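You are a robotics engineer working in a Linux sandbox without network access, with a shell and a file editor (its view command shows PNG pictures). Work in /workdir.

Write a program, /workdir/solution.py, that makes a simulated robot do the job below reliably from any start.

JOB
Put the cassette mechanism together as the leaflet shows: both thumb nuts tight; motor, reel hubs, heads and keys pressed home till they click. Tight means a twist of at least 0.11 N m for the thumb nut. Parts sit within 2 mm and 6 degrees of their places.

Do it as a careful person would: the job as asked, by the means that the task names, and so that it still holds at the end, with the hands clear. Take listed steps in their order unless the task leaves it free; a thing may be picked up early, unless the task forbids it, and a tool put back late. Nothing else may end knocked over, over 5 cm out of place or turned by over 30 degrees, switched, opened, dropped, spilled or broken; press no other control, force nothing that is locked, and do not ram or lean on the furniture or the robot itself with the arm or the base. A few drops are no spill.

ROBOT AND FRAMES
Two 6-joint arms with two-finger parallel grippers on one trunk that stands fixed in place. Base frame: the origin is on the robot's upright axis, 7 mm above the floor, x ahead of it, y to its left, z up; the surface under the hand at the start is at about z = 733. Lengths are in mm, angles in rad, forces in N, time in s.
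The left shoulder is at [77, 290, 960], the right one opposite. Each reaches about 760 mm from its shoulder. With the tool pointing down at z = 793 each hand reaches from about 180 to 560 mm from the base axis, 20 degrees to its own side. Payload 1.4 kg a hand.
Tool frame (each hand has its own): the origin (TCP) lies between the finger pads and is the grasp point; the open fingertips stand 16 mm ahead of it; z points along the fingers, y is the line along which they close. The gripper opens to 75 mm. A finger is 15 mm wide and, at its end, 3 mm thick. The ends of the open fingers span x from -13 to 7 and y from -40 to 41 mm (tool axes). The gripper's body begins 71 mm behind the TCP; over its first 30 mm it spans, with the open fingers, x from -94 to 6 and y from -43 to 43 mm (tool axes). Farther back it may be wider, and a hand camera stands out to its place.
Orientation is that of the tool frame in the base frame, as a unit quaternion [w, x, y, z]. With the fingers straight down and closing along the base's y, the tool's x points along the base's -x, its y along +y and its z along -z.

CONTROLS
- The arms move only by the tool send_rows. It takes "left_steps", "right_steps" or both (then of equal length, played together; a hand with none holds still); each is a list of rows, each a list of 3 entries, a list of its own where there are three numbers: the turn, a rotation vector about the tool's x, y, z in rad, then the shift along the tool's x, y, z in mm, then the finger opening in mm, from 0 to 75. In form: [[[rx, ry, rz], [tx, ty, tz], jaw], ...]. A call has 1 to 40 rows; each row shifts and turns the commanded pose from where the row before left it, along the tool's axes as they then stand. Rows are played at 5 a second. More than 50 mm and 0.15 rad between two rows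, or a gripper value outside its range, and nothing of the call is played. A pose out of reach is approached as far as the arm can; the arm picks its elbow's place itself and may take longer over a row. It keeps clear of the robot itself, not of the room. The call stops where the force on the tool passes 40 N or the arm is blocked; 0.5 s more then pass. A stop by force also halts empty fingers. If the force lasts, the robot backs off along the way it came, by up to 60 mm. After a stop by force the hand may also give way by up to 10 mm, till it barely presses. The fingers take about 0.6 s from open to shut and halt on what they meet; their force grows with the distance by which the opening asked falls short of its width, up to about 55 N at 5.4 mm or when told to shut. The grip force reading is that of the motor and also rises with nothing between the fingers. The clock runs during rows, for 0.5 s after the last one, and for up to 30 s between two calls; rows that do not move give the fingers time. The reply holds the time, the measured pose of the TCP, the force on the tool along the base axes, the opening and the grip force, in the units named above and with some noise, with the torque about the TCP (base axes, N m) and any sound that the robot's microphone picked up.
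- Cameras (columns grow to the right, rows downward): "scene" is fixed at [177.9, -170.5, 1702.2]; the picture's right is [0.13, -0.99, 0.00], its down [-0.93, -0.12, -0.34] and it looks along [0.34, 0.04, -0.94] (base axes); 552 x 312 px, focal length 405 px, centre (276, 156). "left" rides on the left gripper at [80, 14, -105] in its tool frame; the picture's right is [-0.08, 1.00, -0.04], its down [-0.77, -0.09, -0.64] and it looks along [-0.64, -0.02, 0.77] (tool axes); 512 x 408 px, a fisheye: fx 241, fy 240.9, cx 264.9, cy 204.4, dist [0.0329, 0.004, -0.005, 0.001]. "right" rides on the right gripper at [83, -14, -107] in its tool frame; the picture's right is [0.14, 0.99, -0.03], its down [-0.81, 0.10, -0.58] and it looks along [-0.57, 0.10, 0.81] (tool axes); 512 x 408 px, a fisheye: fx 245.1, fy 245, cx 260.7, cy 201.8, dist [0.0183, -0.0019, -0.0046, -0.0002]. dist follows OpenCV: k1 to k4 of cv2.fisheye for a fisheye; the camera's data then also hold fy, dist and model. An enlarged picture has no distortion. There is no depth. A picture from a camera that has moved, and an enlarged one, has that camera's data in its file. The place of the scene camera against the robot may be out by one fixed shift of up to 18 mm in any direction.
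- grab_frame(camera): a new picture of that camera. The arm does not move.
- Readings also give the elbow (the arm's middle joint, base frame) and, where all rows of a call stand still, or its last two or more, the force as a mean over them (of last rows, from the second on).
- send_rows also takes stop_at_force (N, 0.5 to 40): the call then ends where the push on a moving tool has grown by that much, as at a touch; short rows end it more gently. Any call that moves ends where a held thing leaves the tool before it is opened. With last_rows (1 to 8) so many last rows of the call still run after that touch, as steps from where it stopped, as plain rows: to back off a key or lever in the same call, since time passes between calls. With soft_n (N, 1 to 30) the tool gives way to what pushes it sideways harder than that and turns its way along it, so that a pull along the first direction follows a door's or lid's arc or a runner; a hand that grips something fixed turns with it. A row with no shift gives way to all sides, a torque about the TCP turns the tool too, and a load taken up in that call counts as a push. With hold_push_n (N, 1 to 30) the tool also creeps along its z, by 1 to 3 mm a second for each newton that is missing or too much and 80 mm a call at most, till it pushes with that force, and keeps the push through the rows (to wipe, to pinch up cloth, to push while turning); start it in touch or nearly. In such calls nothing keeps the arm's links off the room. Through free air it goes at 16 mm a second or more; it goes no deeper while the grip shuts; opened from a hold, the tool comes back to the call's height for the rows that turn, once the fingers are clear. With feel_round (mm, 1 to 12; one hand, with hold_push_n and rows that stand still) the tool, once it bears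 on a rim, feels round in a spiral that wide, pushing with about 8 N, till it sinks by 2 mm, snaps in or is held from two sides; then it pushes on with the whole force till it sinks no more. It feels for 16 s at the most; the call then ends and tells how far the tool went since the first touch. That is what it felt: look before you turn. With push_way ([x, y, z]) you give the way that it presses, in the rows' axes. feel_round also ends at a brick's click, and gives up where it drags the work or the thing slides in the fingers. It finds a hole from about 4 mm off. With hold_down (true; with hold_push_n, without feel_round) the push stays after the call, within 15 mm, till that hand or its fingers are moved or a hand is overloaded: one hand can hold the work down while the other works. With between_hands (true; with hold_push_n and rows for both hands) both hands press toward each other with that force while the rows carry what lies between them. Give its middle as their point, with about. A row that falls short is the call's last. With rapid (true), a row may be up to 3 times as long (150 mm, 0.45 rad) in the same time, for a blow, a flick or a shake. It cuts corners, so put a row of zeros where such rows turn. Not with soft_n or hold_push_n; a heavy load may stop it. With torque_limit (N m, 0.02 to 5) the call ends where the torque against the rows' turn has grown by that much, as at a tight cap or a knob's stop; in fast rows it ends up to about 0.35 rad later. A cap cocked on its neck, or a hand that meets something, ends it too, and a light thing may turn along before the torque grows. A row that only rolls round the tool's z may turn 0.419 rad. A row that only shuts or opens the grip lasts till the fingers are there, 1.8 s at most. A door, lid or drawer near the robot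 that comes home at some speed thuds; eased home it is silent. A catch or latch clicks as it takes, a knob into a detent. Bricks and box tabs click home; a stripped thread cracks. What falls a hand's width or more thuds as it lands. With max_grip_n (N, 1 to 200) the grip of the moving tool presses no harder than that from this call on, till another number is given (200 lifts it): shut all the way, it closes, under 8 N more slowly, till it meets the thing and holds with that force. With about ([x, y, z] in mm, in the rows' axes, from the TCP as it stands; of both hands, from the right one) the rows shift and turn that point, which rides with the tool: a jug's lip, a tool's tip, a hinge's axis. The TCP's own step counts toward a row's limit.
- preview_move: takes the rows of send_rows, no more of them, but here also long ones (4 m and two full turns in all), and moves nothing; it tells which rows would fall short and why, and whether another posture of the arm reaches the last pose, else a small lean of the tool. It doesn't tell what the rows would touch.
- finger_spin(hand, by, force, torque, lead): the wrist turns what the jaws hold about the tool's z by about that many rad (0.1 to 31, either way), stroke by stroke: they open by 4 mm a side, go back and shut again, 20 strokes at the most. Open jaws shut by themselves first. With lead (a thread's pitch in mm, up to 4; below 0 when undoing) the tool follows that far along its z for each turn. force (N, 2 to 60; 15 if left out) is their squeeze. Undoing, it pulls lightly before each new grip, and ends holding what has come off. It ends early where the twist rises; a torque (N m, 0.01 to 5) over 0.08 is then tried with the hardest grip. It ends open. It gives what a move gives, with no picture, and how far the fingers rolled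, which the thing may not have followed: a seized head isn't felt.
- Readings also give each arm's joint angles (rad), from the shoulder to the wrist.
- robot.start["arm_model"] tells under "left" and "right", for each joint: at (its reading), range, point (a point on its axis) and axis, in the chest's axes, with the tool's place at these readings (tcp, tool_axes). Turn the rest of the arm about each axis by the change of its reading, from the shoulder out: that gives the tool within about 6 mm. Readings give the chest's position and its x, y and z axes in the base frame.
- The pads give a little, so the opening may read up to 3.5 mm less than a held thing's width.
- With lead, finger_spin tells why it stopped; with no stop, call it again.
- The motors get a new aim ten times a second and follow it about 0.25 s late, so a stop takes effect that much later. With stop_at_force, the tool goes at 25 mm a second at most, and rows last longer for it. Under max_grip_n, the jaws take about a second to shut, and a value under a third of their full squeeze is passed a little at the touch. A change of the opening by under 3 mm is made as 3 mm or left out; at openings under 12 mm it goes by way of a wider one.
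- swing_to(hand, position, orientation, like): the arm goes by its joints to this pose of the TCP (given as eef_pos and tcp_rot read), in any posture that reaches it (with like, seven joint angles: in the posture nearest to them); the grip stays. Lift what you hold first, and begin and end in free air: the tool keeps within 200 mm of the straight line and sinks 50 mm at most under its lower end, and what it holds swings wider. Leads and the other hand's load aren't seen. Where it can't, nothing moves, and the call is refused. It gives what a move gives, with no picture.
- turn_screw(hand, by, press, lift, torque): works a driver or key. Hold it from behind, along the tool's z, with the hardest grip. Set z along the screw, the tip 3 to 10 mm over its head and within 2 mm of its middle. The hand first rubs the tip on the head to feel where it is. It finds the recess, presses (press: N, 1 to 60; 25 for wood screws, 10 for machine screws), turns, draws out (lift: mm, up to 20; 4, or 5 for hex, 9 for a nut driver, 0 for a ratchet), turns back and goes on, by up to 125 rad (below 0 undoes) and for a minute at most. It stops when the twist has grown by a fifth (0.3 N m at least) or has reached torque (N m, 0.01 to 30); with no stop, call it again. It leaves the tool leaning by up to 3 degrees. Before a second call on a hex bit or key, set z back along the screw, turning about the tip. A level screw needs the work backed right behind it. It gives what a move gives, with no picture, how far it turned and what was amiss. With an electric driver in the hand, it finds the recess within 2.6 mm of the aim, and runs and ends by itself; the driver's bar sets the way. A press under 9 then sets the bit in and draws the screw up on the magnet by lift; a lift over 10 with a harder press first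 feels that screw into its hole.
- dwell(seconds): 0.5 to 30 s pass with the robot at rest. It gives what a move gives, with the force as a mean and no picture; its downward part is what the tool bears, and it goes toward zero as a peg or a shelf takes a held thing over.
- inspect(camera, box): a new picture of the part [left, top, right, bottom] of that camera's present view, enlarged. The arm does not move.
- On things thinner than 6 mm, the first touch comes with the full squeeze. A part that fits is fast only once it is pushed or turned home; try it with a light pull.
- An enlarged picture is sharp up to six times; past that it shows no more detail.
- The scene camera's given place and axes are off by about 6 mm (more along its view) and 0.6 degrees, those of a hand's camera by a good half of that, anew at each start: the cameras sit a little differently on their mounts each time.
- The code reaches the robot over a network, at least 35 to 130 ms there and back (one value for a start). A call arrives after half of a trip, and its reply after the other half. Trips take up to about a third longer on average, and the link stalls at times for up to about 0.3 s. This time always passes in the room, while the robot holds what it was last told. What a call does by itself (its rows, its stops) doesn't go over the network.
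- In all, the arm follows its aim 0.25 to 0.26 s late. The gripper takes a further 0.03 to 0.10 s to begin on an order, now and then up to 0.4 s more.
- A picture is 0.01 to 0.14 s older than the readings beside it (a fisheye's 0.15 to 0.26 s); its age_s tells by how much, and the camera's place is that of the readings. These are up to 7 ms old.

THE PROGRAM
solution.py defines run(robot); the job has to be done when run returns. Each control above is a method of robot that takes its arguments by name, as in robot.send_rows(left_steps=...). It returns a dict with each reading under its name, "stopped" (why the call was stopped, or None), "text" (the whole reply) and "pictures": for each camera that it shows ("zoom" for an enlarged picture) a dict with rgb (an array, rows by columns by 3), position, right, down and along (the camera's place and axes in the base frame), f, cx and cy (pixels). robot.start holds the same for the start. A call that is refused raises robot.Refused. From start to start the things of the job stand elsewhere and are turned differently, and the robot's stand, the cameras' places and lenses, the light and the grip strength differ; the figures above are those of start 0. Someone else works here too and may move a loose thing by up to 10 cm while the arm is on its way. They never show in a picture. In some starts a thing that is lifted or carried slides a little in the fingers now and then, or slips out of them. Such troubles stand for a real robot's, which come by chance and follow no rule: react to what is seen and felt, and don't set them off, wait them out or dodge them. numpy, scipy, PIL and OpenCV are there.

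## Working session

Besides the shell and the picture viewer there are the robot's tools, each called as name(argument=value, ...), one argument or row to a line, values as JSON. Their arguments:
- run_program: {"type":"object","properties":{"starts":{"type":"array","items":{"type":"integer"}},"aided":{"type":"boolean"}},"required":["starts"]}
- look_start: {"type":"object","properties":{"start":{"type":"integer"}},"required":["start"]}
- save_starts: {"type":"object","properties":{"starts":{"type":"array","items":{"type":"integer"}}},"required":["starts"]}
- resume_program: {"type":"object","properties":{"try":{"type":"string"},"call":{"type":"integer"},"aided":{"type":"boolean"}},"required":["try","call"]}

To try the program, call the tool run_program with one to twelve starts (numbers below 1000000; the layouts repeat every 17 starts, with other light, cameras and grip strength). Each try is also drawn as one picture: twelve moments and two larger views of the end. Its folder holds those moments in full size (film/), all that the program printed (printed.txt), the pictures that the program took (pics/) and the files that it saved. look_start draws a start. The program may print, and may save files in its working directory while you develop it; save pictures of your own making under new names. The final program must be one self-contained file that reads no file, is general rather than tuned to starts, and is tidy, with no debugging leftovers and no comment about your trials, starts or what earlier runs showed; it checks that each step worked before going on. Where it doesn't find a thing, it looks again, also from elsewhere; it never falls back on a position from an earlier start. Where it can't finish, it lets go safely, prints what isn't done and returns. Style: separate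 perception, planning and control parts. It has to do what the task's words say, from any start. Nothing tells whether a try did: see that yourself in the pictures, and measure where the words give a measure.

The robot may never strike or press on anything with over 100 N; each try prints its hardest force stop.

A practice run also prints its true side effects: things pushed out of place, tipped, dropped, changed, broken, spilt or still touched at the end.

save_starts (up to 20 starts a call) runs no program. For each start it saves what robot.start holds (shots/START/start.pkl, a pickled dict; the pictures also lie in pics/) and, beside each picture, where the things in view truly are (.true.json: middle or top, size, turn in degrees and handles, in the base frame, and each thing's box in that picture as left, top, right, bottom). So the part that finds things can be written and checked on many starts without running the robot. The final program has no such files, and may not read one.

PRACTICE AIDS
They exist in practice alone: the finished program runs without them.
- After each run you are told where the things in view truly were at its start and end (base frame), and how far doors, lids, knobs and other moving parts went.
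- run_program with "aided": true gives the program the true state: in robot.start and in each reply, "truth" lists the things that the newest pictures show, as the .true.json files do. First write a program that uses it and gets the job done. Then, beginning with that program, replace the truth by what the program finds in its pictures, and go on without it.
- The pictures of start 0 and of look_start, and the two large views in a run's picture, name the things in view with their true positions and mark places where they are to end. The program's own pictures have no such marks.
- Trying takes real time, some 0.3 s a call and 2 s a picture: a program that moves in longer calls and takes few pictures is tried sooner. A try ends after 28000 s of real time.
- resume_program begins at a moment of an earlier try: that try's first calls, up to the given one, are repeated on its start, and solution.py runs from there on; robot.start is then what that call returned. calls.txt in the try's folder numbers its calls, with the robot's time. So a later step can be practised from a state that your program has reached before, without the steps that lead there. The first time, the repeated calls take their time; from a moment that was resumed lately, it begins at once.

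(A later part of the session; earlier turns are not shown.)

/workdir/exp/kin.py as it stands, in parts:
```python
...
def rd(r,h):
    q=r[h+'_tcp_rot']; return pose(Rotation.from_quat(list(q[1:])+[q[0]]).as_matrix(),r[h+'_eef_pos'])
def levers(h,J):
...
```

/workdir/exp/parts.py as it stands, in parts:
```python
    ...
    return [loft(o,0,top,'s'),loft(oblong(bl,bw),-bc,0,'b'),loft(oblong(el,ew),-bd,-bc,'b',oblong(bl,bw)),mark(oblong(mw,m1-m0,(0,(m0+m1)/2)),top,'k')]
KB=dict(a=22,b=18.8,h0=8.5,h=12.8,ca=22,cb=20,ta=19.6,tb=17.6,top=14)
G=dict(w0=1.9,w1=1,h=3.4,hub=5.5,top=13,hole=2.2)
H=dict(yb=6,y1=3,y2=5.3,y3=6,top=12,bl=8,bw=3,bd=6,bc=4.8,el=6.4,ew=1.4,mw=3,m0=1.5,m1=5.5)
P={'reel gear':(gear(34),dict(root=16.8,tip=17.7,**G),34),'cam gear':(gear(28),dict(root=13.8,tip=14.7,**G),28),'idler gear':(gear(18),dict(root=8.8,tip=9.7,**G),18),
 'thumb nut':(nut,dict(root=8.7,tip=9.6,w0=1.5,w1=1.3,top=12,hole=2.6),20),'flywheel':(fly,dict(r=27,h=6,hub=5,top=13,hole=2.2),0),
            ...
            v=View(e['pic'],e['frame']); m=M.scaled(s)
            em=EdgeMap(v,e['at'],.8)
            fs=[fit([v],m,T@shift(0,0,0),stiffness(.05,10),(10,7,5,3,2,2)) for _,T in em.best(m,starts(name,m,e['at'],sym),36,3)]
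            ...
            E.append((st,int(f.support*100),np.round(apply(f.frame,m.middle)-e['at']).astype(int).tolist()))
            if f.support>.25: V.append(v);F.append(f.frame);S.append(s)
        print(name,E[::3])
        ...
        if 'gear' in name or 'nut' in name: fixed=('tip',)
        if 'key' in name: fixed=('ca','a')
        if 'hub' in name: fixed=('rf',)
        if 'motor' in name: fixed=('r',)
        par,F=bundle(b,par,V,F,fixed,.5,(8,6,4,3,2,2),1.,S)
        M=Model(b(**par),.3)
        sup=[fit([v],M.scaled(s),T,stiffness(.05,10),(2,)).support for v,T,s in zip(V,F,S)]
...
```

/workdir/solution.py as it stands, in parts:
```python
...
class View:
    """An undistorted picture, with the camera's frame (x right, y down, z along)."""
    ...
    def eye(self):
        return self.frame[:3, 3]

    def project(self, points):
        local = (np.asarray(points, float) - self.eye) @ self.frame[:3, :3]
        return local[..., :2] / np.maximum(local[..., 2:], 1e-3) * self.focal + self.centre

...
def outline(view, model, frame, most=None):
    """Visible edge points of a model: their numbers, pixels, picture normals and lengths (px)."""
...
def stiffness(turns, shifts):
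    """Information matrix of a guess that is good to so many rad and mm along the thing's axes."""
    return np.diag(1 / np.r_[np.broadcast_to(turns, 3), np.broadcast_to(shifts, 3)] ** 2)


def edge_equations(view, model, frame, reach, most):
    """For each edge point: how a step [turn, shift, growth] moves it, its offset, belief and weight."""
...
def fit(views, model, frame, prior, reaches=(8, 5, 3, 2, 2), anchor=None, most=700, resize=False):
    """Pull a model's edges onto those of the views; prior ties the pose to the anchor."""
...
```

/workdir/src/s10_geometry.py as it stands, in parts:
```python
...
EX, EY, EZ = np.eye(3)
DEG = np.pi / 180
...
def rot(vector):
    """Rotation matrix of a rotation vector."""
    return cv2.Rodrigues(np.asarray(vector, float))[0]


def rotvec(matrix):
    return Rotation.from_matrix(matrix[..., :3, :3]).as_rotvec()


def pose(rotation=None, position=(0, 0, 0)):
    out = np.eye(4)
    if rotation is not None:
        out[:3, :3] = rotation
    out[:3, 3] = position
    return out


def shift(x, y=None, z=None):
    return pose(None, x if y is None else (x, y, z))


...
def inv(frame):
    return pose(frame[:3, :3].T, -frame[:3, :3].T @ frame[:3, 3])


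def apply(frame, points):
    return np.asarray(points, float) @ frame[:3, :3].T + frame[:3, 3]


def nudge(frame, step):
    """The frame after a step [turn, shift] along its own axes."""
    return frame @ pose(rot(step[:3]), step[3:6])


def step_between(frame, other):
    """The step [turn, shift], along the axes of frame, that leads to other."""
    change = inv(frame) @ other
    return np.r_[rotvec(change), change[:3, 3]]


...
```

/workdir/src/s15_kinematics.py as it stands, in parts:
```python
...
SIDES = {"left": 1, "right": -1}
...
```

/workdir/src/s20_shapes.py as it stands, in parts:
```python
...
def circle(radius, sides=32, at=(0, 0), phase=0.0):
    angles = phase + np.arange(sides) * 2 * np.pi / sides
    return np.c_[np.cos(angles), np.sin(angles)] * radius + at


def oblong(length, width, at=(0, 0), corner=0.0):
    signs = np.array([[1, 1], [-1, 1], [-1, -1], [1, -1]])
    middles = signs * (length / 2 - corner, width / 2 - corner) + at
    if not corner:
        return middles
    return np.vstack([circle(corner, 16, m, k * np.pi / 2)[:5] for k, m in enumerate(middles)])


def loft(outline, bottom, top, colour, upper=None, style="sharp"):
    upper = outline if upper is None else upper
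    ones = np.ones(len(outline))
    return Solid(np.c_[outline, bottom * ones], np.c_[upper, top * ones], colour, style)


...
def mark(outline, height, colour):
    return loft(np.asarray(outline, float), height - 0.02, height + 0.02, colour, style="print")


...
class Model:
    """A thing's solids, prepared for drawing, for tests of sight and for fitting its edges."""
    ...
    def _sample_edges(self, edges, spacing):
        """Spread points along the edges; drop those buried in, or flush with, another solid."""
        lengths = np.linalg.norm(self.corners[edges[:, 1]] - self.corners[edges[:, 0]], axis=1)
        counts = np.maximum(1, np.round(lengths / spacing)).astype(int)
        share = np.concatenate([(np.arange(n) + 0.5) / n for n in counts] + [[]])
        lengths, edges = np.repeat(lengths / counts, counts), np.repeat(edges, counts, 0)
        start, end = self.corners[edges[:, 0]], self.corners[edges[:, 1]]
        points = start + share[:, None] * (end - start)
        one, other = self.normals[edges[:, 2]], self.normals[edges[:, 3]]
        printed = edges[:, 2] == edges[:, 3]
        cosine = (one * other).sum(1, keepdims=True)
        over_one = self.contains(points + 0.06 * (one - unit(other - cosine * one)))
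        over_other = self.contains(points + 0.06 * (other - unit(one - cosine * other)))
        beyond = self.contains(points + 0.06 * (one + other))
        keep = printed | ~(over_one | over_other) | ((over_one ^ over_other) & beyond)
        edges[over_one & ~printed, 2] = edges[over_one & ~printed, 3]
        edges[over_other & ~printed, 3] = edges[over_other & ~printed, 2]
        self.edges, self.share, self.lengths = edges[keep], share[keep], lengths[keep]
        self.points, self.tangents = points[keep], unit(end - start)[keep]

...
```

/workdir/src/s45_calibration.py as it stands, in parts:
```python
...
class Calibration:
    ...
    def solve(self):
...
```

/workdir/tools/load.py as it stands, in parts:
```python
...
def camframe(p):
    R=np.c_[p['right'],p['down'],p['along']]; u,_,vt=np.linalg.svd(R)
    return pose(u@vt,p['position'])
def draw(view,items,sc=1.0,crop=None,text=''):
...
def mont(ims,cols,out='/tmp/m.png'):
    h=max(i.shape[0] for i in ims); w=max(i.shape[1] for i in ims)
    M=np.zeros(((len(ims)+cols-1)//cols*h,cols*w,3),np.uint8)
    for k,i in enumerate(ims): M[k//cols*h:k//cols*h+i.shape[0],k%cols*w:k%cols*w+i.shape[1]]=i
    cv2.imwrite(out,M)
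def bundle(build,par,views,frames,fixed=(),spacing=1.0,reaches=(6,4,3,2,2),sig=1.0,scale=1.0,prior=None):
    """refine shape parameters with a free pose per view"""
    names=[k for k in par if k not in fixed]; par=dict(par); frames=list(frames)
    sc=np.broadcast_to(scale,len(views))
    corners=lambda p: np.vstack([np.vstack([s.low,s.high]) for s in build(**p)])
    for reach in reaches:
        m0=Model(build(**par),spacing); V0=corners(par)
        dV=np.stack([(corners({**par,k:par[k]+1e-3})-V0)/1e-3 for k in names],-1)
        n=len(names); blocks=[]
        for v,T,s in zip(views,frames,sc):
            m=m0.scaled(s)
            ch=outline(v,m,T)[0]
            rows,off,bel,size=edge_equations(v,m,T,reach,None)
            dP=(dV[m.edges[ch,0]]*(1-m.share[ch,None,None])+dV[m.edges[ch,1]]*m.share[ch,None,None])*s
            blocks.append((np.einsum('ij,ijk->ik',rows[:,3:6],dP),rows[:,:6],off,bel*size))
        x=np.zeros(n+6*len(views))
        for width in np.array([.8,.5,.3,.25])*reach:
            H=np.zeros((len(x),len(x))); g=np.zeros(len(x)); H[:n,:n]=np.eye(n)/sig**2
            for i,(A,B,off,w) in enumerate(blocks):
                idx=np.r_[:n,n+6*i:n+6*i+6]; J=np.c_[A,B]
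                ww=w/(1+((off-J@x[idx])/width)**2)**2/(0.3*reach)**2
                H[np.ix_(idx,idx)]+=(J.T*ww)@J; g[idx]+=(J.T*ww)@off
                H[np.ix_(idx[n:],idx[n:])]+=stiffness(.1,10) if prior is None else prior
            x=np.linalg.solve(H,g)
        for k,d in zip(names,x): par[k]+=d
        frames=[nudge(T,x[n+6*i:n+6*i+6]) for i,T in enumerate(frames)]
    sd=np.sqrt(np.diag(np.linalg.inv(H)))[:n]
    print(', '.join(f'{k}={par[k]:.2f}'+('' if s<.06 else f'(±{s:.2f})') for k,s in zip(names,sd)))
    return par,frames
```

View /tmp/m.png

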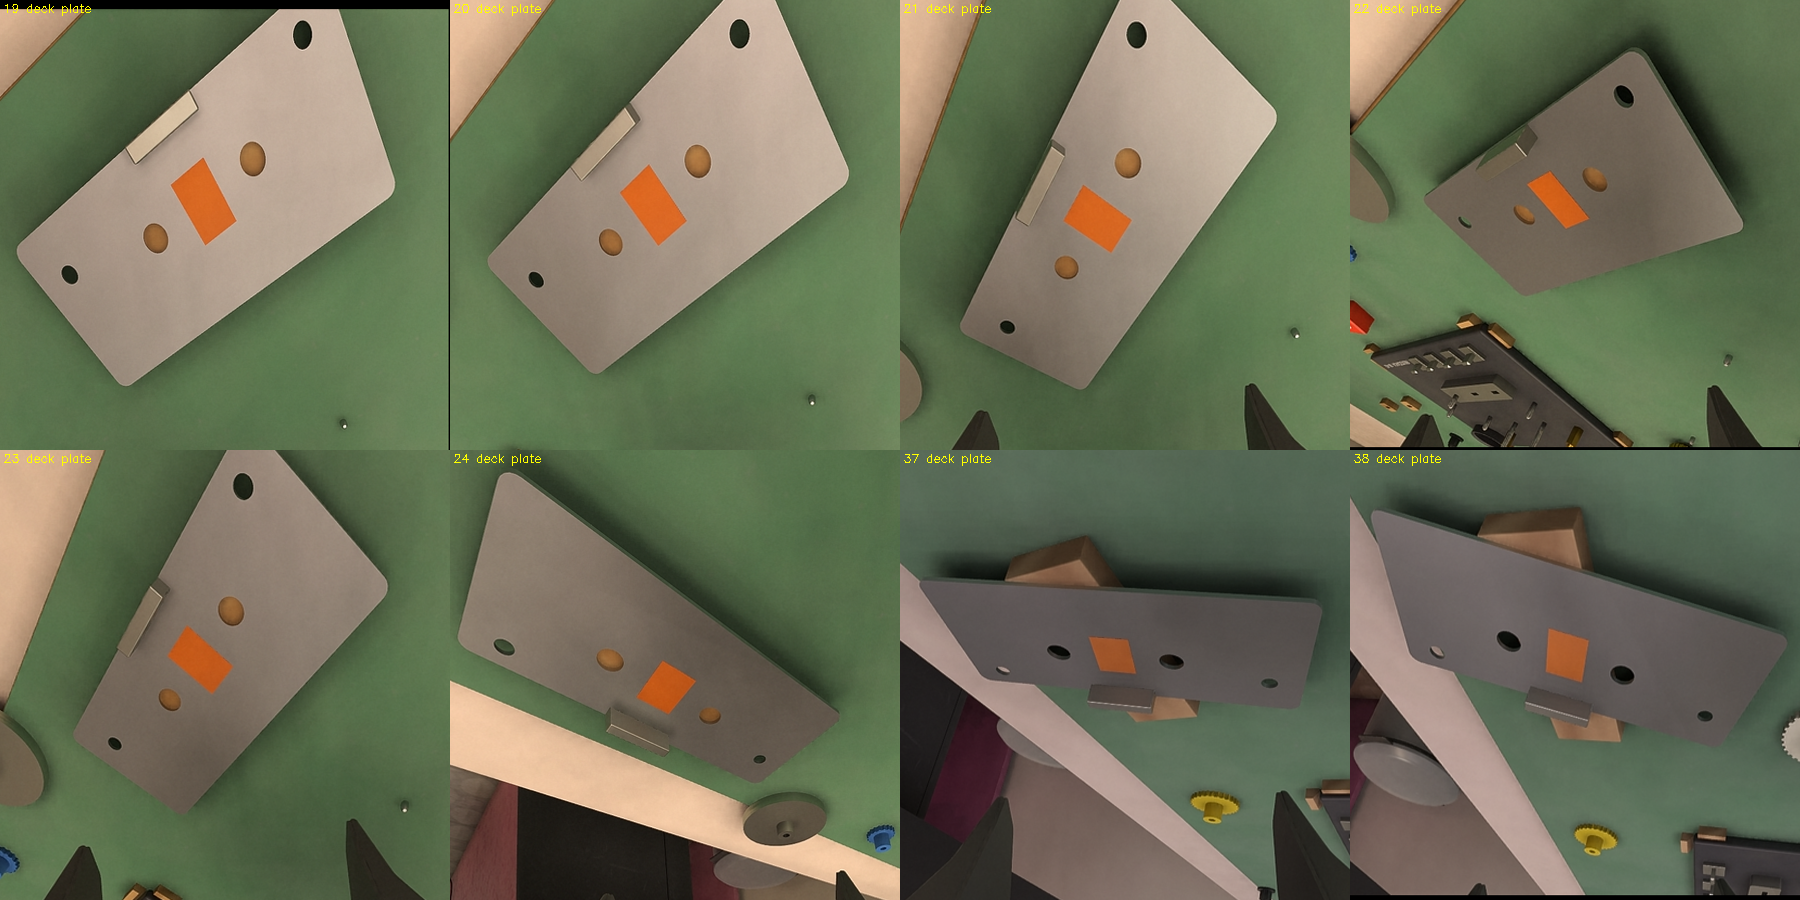

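```bash
cd /workdir && python3 - <<'E'
s=open('exp/parts.py').read()
s=s.replace("KB=dict(a=22,b=18.8,","KB=dict(a=20.5,b=20,").replace("fixed=('ca','a')","fixed=('ca','b','cb')")
s=s.replace("KB=dict(","""def deck(l,w,cx,cy,cr,h,tx,ty,tl,tw,top,sp,rs,p0x,p0y,p1x,p1y,rp,ol,ow,oy):
    return [loft(oblong(l,w,(cx,cy),cr),0,h,'s',style='smooth'),loft(oblong(tl,tw,(tx,ty)),h,top,'s'),mark(oblong(ol,ow,(0,oy)),h,'o')]+[mark(circle(r,24,a),h,'k') for r,a in [(rs,(-sp,0)),(rs,(sp,0)),(rp,(p0x,p0y)),(rp,(p1x,p1y))]]
KB=dict(""",1)
s=s.replace("P={'reel gear'","P={'deck plate':(deck,dict(l=130,w=58,cx=-3,cy=-5,cr=4,h=2,tx=-3,ty=21,tl=24,tw=4,top=10,sp=21.25,rs=4,p0x=-56,p0y=8,p1x=50,p1y=16,rp=3.3,ol=12,ow=20,oy=0),1),'reel gear'")
s=s.replace("        if 'motor' in name: fixed=('r',)\n","        if 'motor' in name: fixed=('r',)\n        if 'deck' in name: fixed=('l',)\n").replace("em=EdgeMap(v,e['at'],.8)","em=EdgeMap(v,e['at'],1.5 if 'deck' in name else .8)").replace("(8,6,4,3,2,2),1.,S)","(20,20,15,12,8,6,4,3,2,2) if 'deck' in name else (8,6,4,3,2,2),1.,S)").replace("f.support>.25","f.support>(.1 if 'deck' in name else .25)")
open('exp/parts.py','w').write(s)
E
python3 exp/parts.py 'key|deck'; python3 - <<'E'
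exec(open('/workdir/tools/load.py').read())
L=pickle.load(open('/workdir/data/009_start12.pkl','rb'))
e=L[21]; v=View(e['pic'],e['frame'])
g=np.arange(-80,80,.2); X,Y=np.meshgrid(g,-g[150:-150]); s=.9286
P=apply(pose(rot(85*DEG*EZ),[324-5,87-3,762.5]),np.stack([X,Y,X*0],-1)*s)
u=v.project(P).astype(np.float32); im=cv2.remap(v.rgb[...,::-1],u[...,0],u[...,1],cv2.INTER_CUBIC)
a=cv2.imread('/tmp/m.png')
cv2.imwrite('/tmp/m.png',np.vstack([a,np.pad(im,((0,0),(0,a.shape[1]-im.shape[1]),(0,0)))]))
E
```

```text
deck plate [(12, 71, [-5, -5, -2]), (12, 67, [-5, -6, -1]), (6, 65, [-4, 3, -6]), (6, 56, [-3, 4, -5])]
w=58.09, cx=-2.96, cy=-4.99, cr=4.09, h=0.01, tx=0.13, ty=21.45, tl=25.35(±0.06), tw=4.55, top=8.12, sp=21.24, rs=4.44, p0x=-55.92, p0y=8.00, p1x=50.00, p1y=16.00, rp=2.90, ol=14.02, ow=19.98, oy=-1.00
  support [0.97 0.98 0.94 0.8  0.96 0.49 0.84 0.88 0.98 0.92 0.98 0.93]
wind key cap [(12, 63, [-16, -11, 2]), (12, 73, [-15, -13, -1]), (6, 69, [-1, -1, -6]), (6, 76, [-1, -2, -7])]
x0=-6.08, x1=0.01, x2=-0.08, x3=6.03, w=8.17, a=21.83, h0=8.49, h=12.88, ta=19.63, tb=17.62, top=14.16
  support [0.69 0.7  0.69 0.69 0.7  0.71 0.64 0.82 0.68 0.78 0.79 0.73]
play key cap [(6, 62, [0, -1, -8]), (6, 69, [0, 0, -7])]
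x0=-3.68, x1=4.59, w=9.28, a=21.92, h0=8.39, h=12.76(±0.07), ta=19.59, tb=17.60, top=14.01
  support [0.66 0.7  0.74 0.81 0.79 0.73]
record key cap [(12, 96, [-12, -5, -2]), (12, 86, [-13, -6, -1]), (6, 71, [-1, -3, -8]), (6, 74, [-1, -3, -8])]
r=4.03, a=21.10, h0=9.26, h=13.38(±0.07), ta=19.66, tb=17.61, top=14.61
  support [0.95 0.94 0.88 0.89 0.87 0.77 0.74 0.72 0.7  0.77 0.89 0.76]
```

View /tmp/m.png

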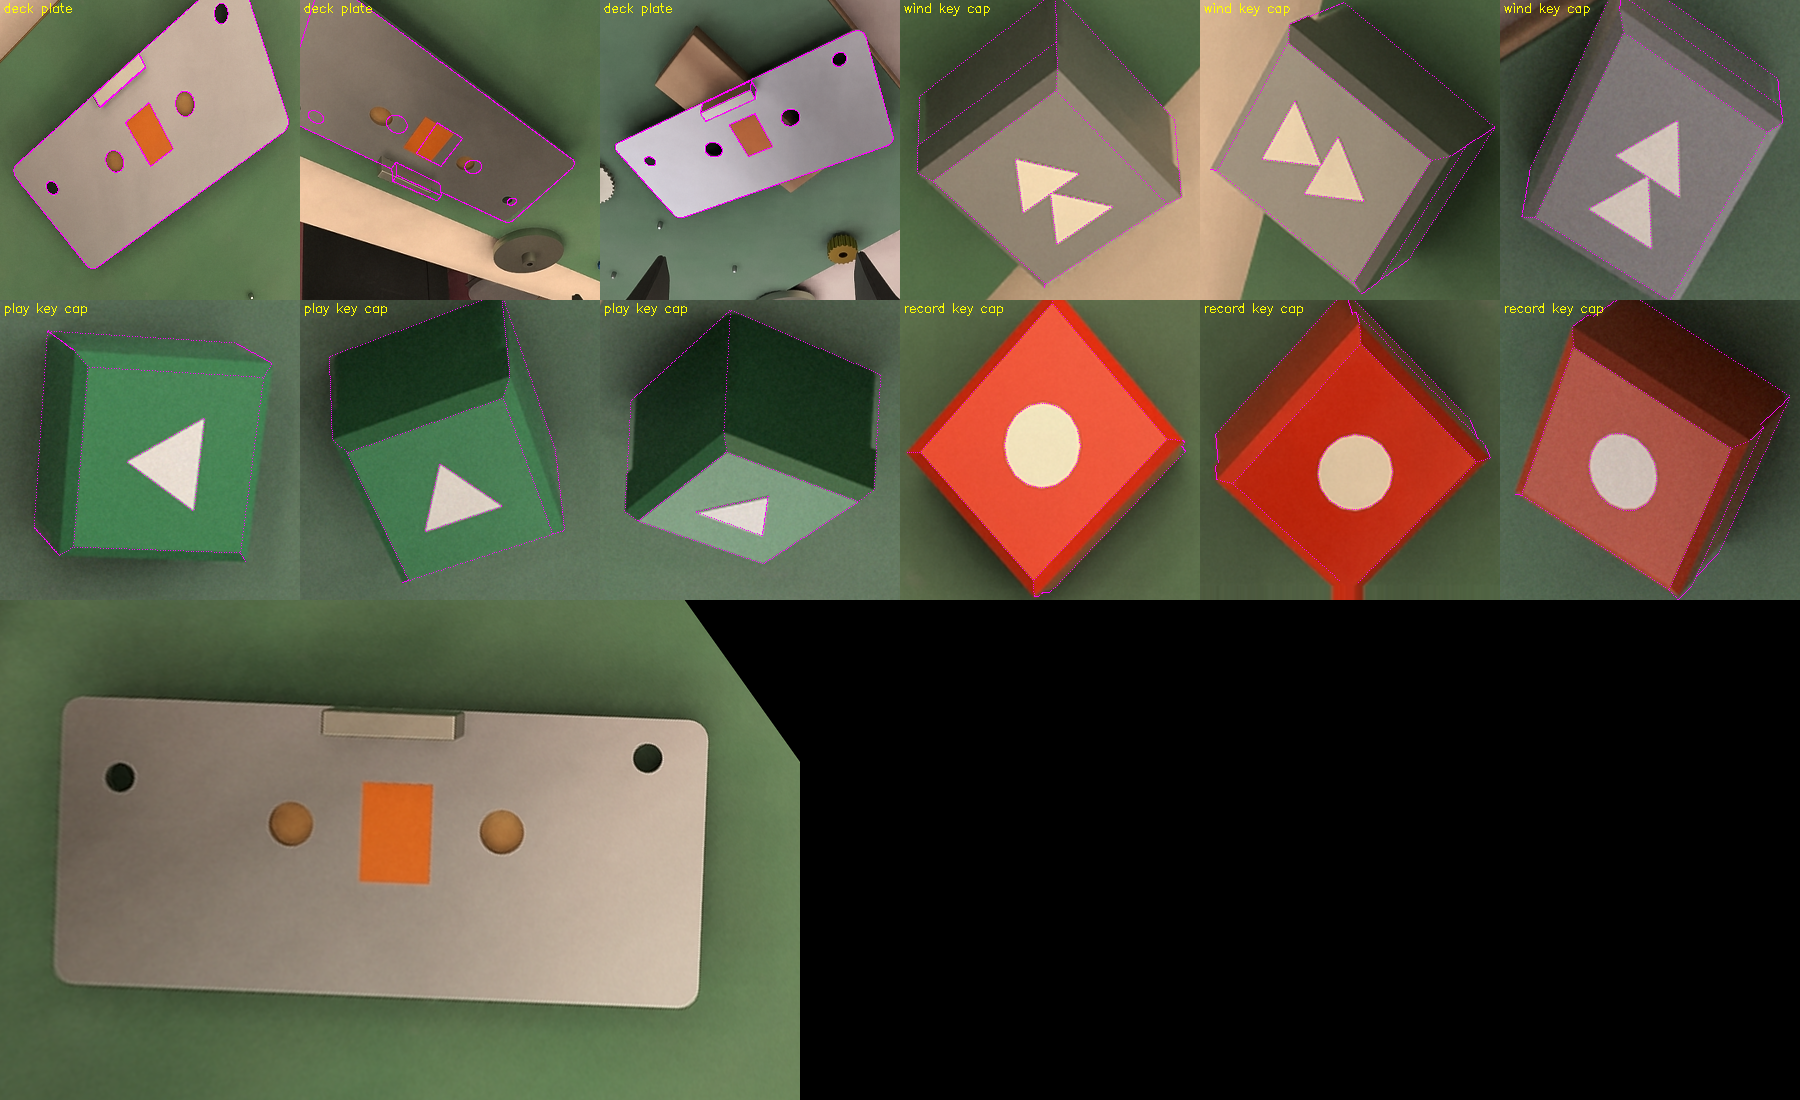

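```bash
cd /workdir && python3 - <<'E'
exec(open('/workdir/tools/load.py').read())
L=pickle.load(open('/workdir/data/008_start12.pkl','rb'))
ims=[]
for e in L:
    if e['tag'].startswith('finger') and e['hand']=='right':
        im=(255*(e['pic']['rgb'][...,::-1]/255.)**.55).astype(np.uint8); print(e['tag'],e['r']['right_gripper_width'],e['pic']['f'],im.shape); ims.append(im)
mont(ims[:6],3)
E
```

```text
fingers 75.0 515.0 (512, 512, 3)
fingers 50.0 662.0 (512, 512, 3)
fingers 30.0 838.7 (512, 512, 3)
fingers 15.0 1038.3 (512, 512, 3)
fingers 0.0 1370.1 (512, 512, 3)
```

View /tmp/m.png

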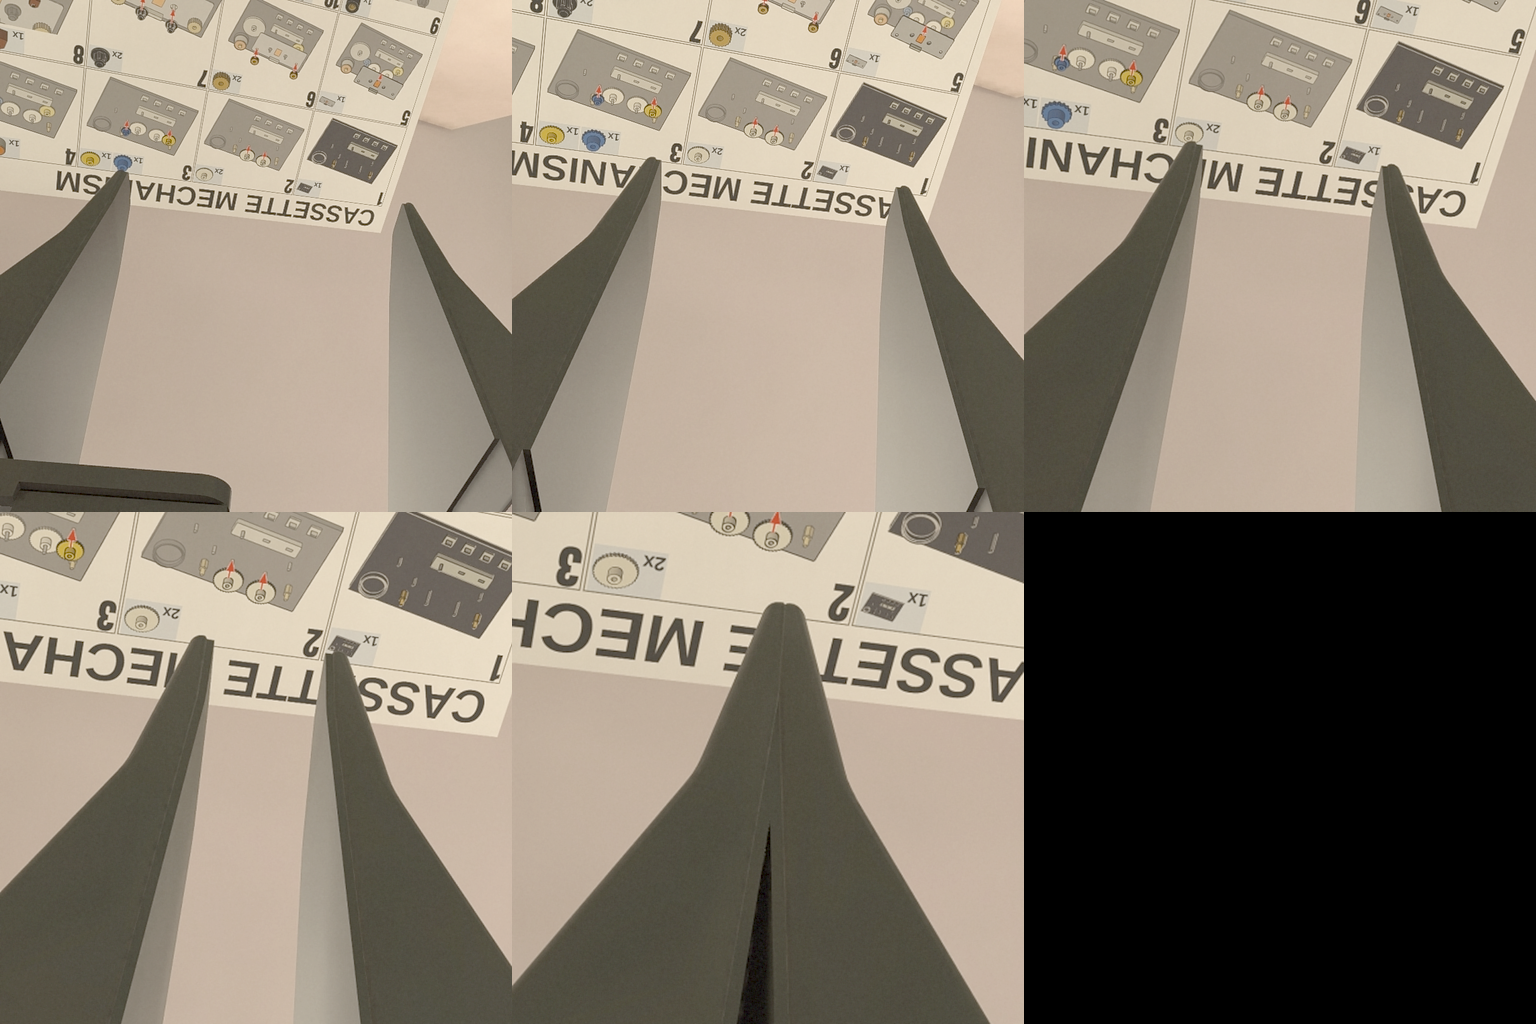

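```bash
cd /workdir && python3 - <<'E'
exec(open('/workdir/tools/load.py').read())
L=pickle.load(open('/workdir/runs/007_start4/log.pkl','rb'))
print([(i,e['tag']) for i,e in enumerate(L)], L[0].keys())
ims=[]
for i,e in enumerate(L):
    if 'grip' in e['tag']:
        im=(255*(e['pic']['rgb'][...,::-1]/255.)**.55).astype(np.uint8); cv2.putText(im,str(i),(3,12),0,.5,(0,255,255)); ims.append(im)
mont(ims[:8],4)
E
```

```text
[(0, 'chassis'), (1, 'board'), (2, 'flywheel'), (3, 'idler gear'), (4, 'cam gear'), (5, 'reel gear'), (6, 'reel gear'), (7, 'deck plate'), (8, 'pinch roller'), (9, 'drive motor'), (10, 'thumb nut'), (11, 'reel hub'), (12, 'thumb nut'), (13, 'reel hub'), (14, 'play head'), (15, 'erase head'), (16, 'record key cap'), (17, 'wind key cap'), (18, 'stop key cap'), (19, 'play key cap'), (20, 'holder'), (21, 'chassis'), (22, 'chassis'), (23, 'chassis'), (24, 'chassis'), (25, 'chassis'), (26, 'chassis'), (27, 'chassis'), (28, 'chassis'), (29, 'chassis'), (30, 'chassis'), (31, 'chassis'), (32, 'chassis'), (33, 'chassis'), (34, 'chassis'), (35, 'pinch roller'), (36, 'pinch roller'), (37, 'pinch roller'), (38, 'reel hub'), (39, 'reel hub'), (40, 'reel hub'), (41, 'thumb nut'), (42, 'thumb nut'), (43, 'thumb nut'), (44, 'reel hub'), (45, 'reel hub'), (46, 'reel hub'), (47, 'play head'), (48, 'play head'), (49, 'play head'), (50, 'record key cap'), (51, 'record key cap'), (52, 'record key cap'), (53, 'wind key cap'), (54, 'wind key cap'), (55, 'wind key cap'), (56, 'stop key cap'), (57, 'stop key cap'), (58, 'stop key cap'), (59, 'holder'), (60, 'holder'), (61, 'holder'), (62, 'chassis'), (63, 'chassis'), (64, 'chassis'), (65, 'chassis'), (66, 'chassis'), (67, 'chassis'), (68, 'chassis'), (69, 'chassis'), (70, 'chassis'), (71, 'chassis'), (72, 'chassis'), (73, 'chassis'),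 (74, 'chassis'), (75, 'chassis'), (76, 'flywheel'), (77, 'flywheel'), (78, 'flywheel'), (79, 'idler gear'), (80, 'idler gear'), (81, 'idler gear'), (82, 'cam gear'), (83, 'cam gear'), (84, 'cam gear'), (85, 'reel gear'), (86, 'reel gear'), (87, 'reel gear'), (88, 'reel gear'), (89, 'reel gear'), (90, 'reel gear'), (91, 'deck plate'), (92, 'deck plate'), (93, 'deck plate'), (94, 'drive motor'), (95, 'drive motor'), (96, 'drive motor'), (97, 'thumb nut'), (98, 'thumb nut'), (99, 'thumb nut'), (100, 'erase head'), (101, 'erase head'), (102, 'erase head'), (103, 'play key cap'), (104, 'play key cap'), (105, 'play key cap'), (106, 'grip'), (107, 'grip'), (108, 'grip'), (109, 'grip'), (110, 'grip'), (111, 'grip'), (112, 'grip'), (113, 'grip'), (114, 'grip'), (115, 'grip'), (116, 'grip'), (117, 'grip'), (118, 'grip'), (119, 'grip'), (120, 'grip'), (121, 'grip')] dict_keys(['tag', 'hand', 'pic', 'truth', 'r'])
```

View /tmp/m.png

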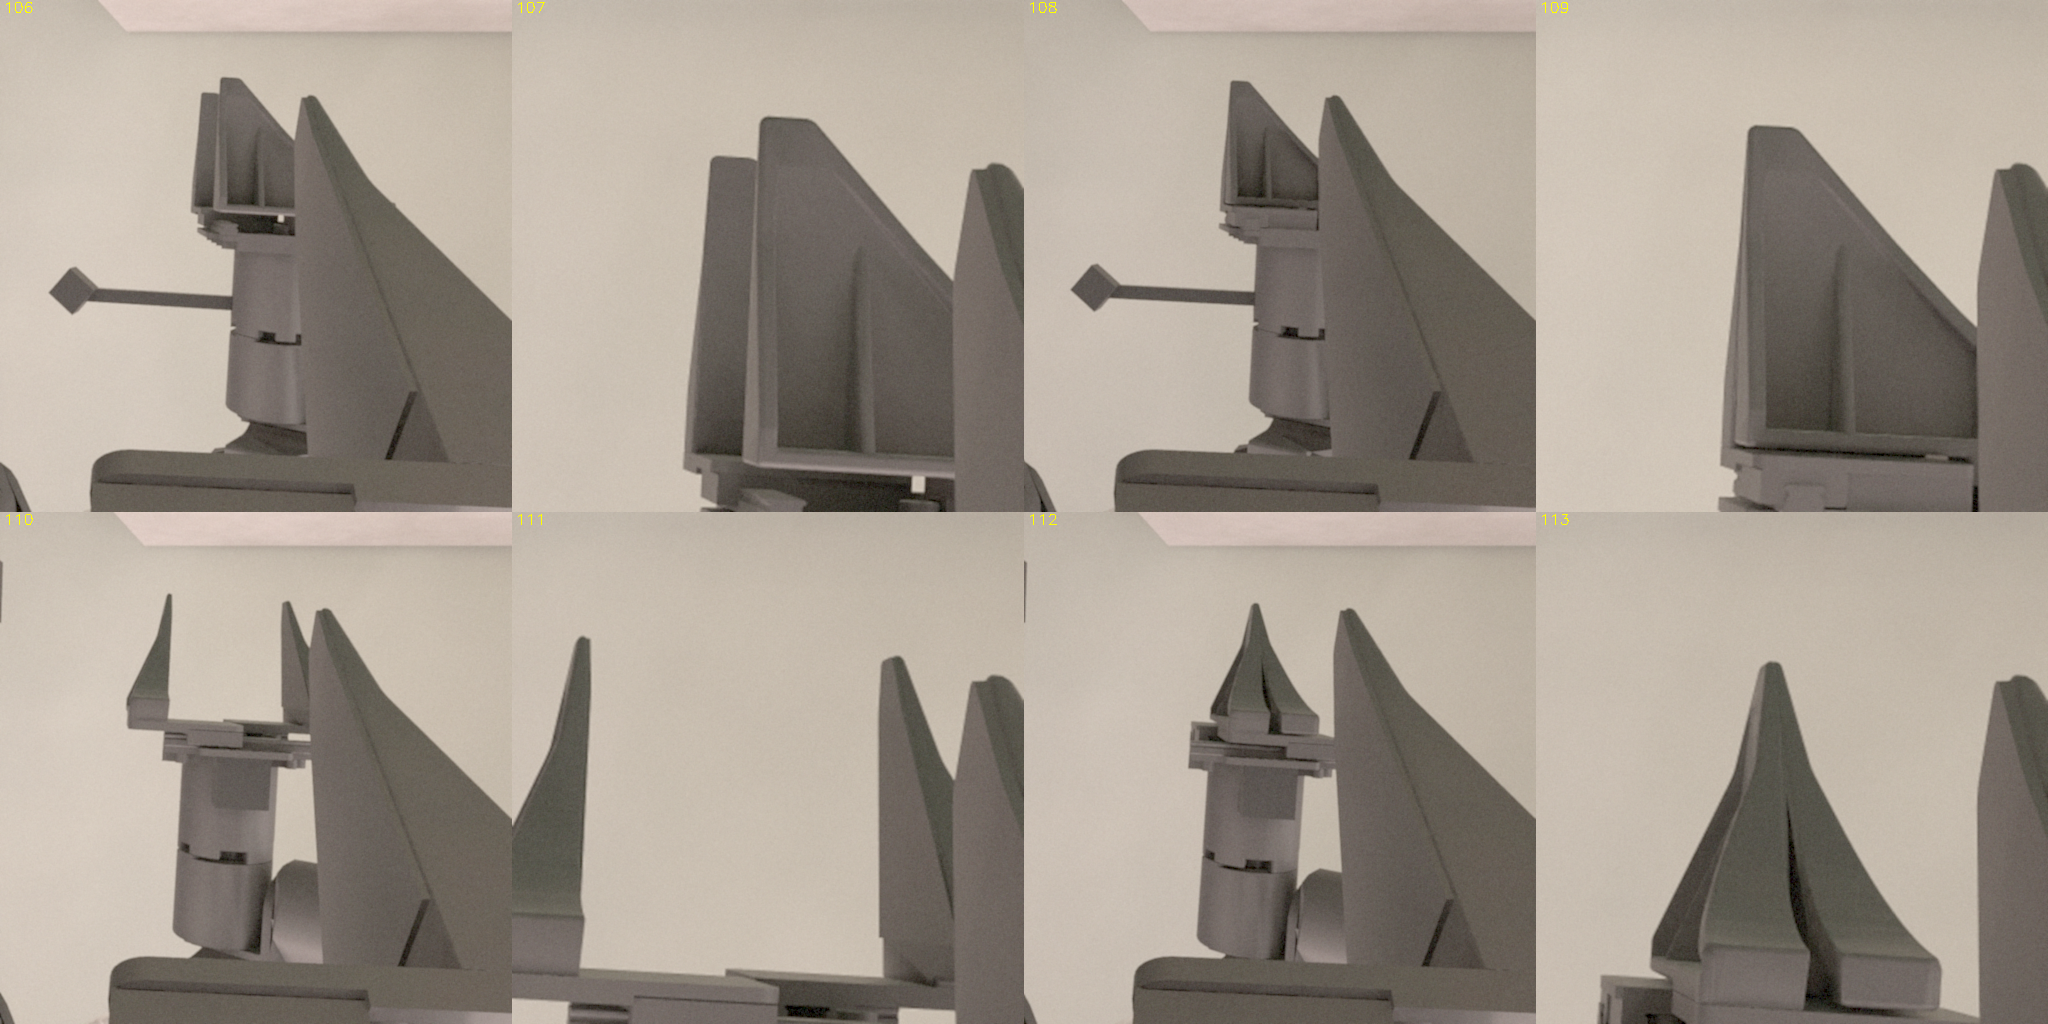

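```bash
cd /workdir && cat > exp/fing.py <<'E'
exec(open('/workdir/tools/load.py').read())
def build(jaw,xf,xb0,xb1,xb2,z1,t0,t1,t2,g0,g1,g2,c,z2=-38):
    out=[]
    for sg in (1,-1):
        def ring(xb,g,t): return (np.array([[xf,g],[xf,t-c],[xf-c,t],[xb,t],[xb,g]])+[0,jaw/2])[::sg]*[1,sg]
        out+=[loft(ring(xb1,g1,t1),z1,16,'k',ring(xb0,g0,t0),'smooth'),loft(ring(xb2,g2,t2),z2,z1,'k',ring(xb1,g1,t1),'smooth')]
    return out
def model(jaw,par):
    m=Model(build(jaw,**par),.7)
    keep=~((np.abs(m.tangents[:,2])<.1)&(m.points[:,2]<15))
    for n in ('edges','share','lengths','points','tangents'): setattr(m,n,getattr(m,n)[keep])
    return m
par=dict(xf=6.5,xb0=-4,xb1=-28,xb2=-55,z1=-10,t0=2.6,t1=7.5,t2=19,g0=0,g1=0,g2=.7,c=.6)
G=[]
for s in (0,8,9,12,16):
    L=pickle.load(open(f'/workdir/data/008_start{s}.pkl','rb'))
    for h in SIDES:
        es=[e for e in L if e['tag']=='fingers' and e['hand']==h]
        G.append(dict(V=[View(e['pic'],L[0]['mount'][h]) for e in es],J=[e['r'][h+'_gripper_width'] for e in es],T=L[0]['mount'][h]@inv(L[0]['cal']['mount'][h]),prior=stiffness(.005,4),own=1))
        G[-1]['T0']=G[-1]['T'].copy()
L=pickle.load(open('/workdir/runs/007_start4/log.pkl','rb'))
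for i in (107,109,111,113):
    e=L[i]; o='left' if e['hand']=='right' else 'right'; q=e['r'][o+'_tcp_rot']; T=pose(Rotation.from_quat(list(q[1:])+[q[0]]).as_matrix(),e['r'][o+'_eef_pos'])
    G.append(dict(V=[View(e['pic'],inv(T)@camframe(e['pic']))],J=[e['r'][o+'_gripper_width']],T=np.eye(4),prior=stiffness(.06,15),own=0))
del L
for g in G:
    m=model(g['J'][0],par); best=None
    for d in itertools.product((-8,-4,0,4,8) if not g['own'] else (-2,0,2),repeat=3):
        f=fit(g['V'][:1],m,g['T']@shift(np.array(d,float)),g['prior'],(12,8,5,3),anchor=np.eye(4))
        if best is None or f.count>best.count: best=f
    g['T']=best.frame
names=[k for k in par if k not in('xf','c')]; n=len(names)
for reach in (16,12,10,8,6,4,3,3,2,2):
    blocks=[]
    for gi,g in enumerate(G):
        for v,j in zip(g['V'],g['J']):
            cs=lambda p: np.vstack([np.vstack([s.low,s.high]) for s in build(j,**p)])
            m=model(j,par); dV=np.stack([(cs({**par,k:par[k]+1e-3})-cs(par))/1e-3 for k in names],-1)
            ch=outline(v,m,g['T'])[0]; rows,off,bel,size=edge_equations(v,m,g['T'],reach,None)
            dP=dV[m.edges[ch,0]]*(1-m.share[ch,None,None])+dV[m.edges[ch,1]]*m.share[ch,None,None]
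            blocks.append((gi,np.c_[np.einsum('ij,ijk->ik',rows[:,3:6],dP),rows[:,:6]],off,bel*size)); v._slopes={}
    x=np.zeros(n+6*len(G))
    for width in np.array([.8,.5,.3,.25])*reach:
        H=np.zeros((len(x),)*2); b=np.zeros(len(x)); H[:n,:n]=np.eye(n)
        for gi,J,off,w in blocks:
            idx=np.r_[:n,n+6*gi:n+6*gi+6]; ww=w/(1+((off-J@x[idx])/width)**2)**2/(.4*reach)**2
            H[np.ix_(idx,idx)]+=(J.T*ww)@J; b[idx]+=(J.T*ww)@off
        for gi,g in enumerate(G):
            sl=slice(n+6*gi,n+6*gi+6); H[sl,sl]+=g['prior']; b[sl]+=g['prior']@step_between(g['T'],np.eye(4))
        x=np.linalg.solve(H,b)
    for k,d in zip(names,x): par[k]+=d
    for gi,g in enumerate(G): g['T']=nudge(g['T'],x[n+6*gi:n+6*gi+6])
print({k:round(float(v),2) for k,v in par.items()})
for g in G:
    print(rotvec(g['T'])/DEG,g['T'][:3,3],g.get('T0',np.eye(4))[:3,3],[round(fit([v],model(j,par),g['T'],stiffness(1e-5,1e-3),(2,)).support,2) for v,j in zip(g['V'],g['J'])])
ims=[]
for gi,k in [(7,0),(7,2),(7,3),(7,4),(10,0),(11,0),(12,0),(13,0)]:
    g=G[gi]; v=g['V'][k]; v.rgb=(255*(v.rgb/255.)**.55).astype(np.uint8); ims.append(draw(v,[(model(g['J'][k],par),g['T'])],.9))
mont(ims,4)
E
time python3 exp/fing.py | sed 's/np.float64//g'
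```

```text
{'xf': 6.5, 'xb0': -7.22, 'xb1': -29.14, 'xb2': -54.73, 'z1': -10.54, 't0': 2.99, 't1': 7.73, 't2': 19.24, 'g0': -0.08, 'g1': 0.72, 'g2': 2.61, 'c': 0.6}
[-0.02  0.04 -0.01] [ 3.07 -3.29 -3.52] [ 2.84 -2.85 -1.7 ] [(0.89), (0.91), (0.9), (0.88), (0.17)]
[-0.27 -0.21  0.22] [-3.47 -1.39 -2.03] [-3.66 -2.03 -1.66] [(0.9), (0.93), (0.89), (0.87), (0.13)]
[-0.41  0.09  0.02] [ 0.25 -3.44 -6.71] [ 0.54 -3.09 -4.7 ] [(0.88), (0.9), (0.87), (0.85), (0.18)]
[-0.16 -0.14  0.32] [-2.   -4.91 -3.17] [-2.65 -5.37 -2.43] [(0.88), (0.9), (0.86), (0.83), (0.15)]
[ 0.23 -0.06 -0.22] [-0.7  -5.63 -2.22] [-0.94 -4.99 -3.09] [(0.89), (0.91), (0.89), (0.88), (0.25)]
[-0.   -0.1  -0.03] [-3.31  1.38  4.62] [-3.22  0.73  8.15] [(0.89), (0.89), (0.91), (0.88), (0.14)]
[0.27 0.33 0.04] [-2.29 -3.14  2.64] [-1.74 -2.08  4.34] [(0.88), (0.89), (0.87), (0.85), (0.2)]
[ 0.1  -0.05  0.03] [-0.64 -0.54 -8.56] [-1.17 -0.26 -8.78] [(0.91), (0.93), (0.89), (0.86), (0.15)]
[-0.04  0.05  0.24] [-5.72  3.16  1.3 ] [-6.09  3.95  2.96] [(0.9), (0.89), (0.84), (0.81), (0.13)]
[ 0.06 -0.05  0.14] [ 5.7  -2.97 -9.55] [ 5.09 -3.95 -7.03] [(0.81), (0.83), (0.79), (0.82), (0.16)]
[ 0.51 -2.33  5.01] [  2.07 -16.    11.68] [0. 0. 0.] [(0.56)]
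[ 1.91 -2.77  4.21] [ 2.86 -4.34 10.25] [0. 0. 0.] [(0.63)]
[-1.68 -4.07 -2.51] [23.32  5.02 19.69] [0. 0. 0.] [(0.55)]
[ 2.69 -0.97  7.19] [55.54  2.62 14.33] [0. 0. 0.] [(0.79)]
real	0m10.313s
user	0m9.814s
sys	0m0.453s
```

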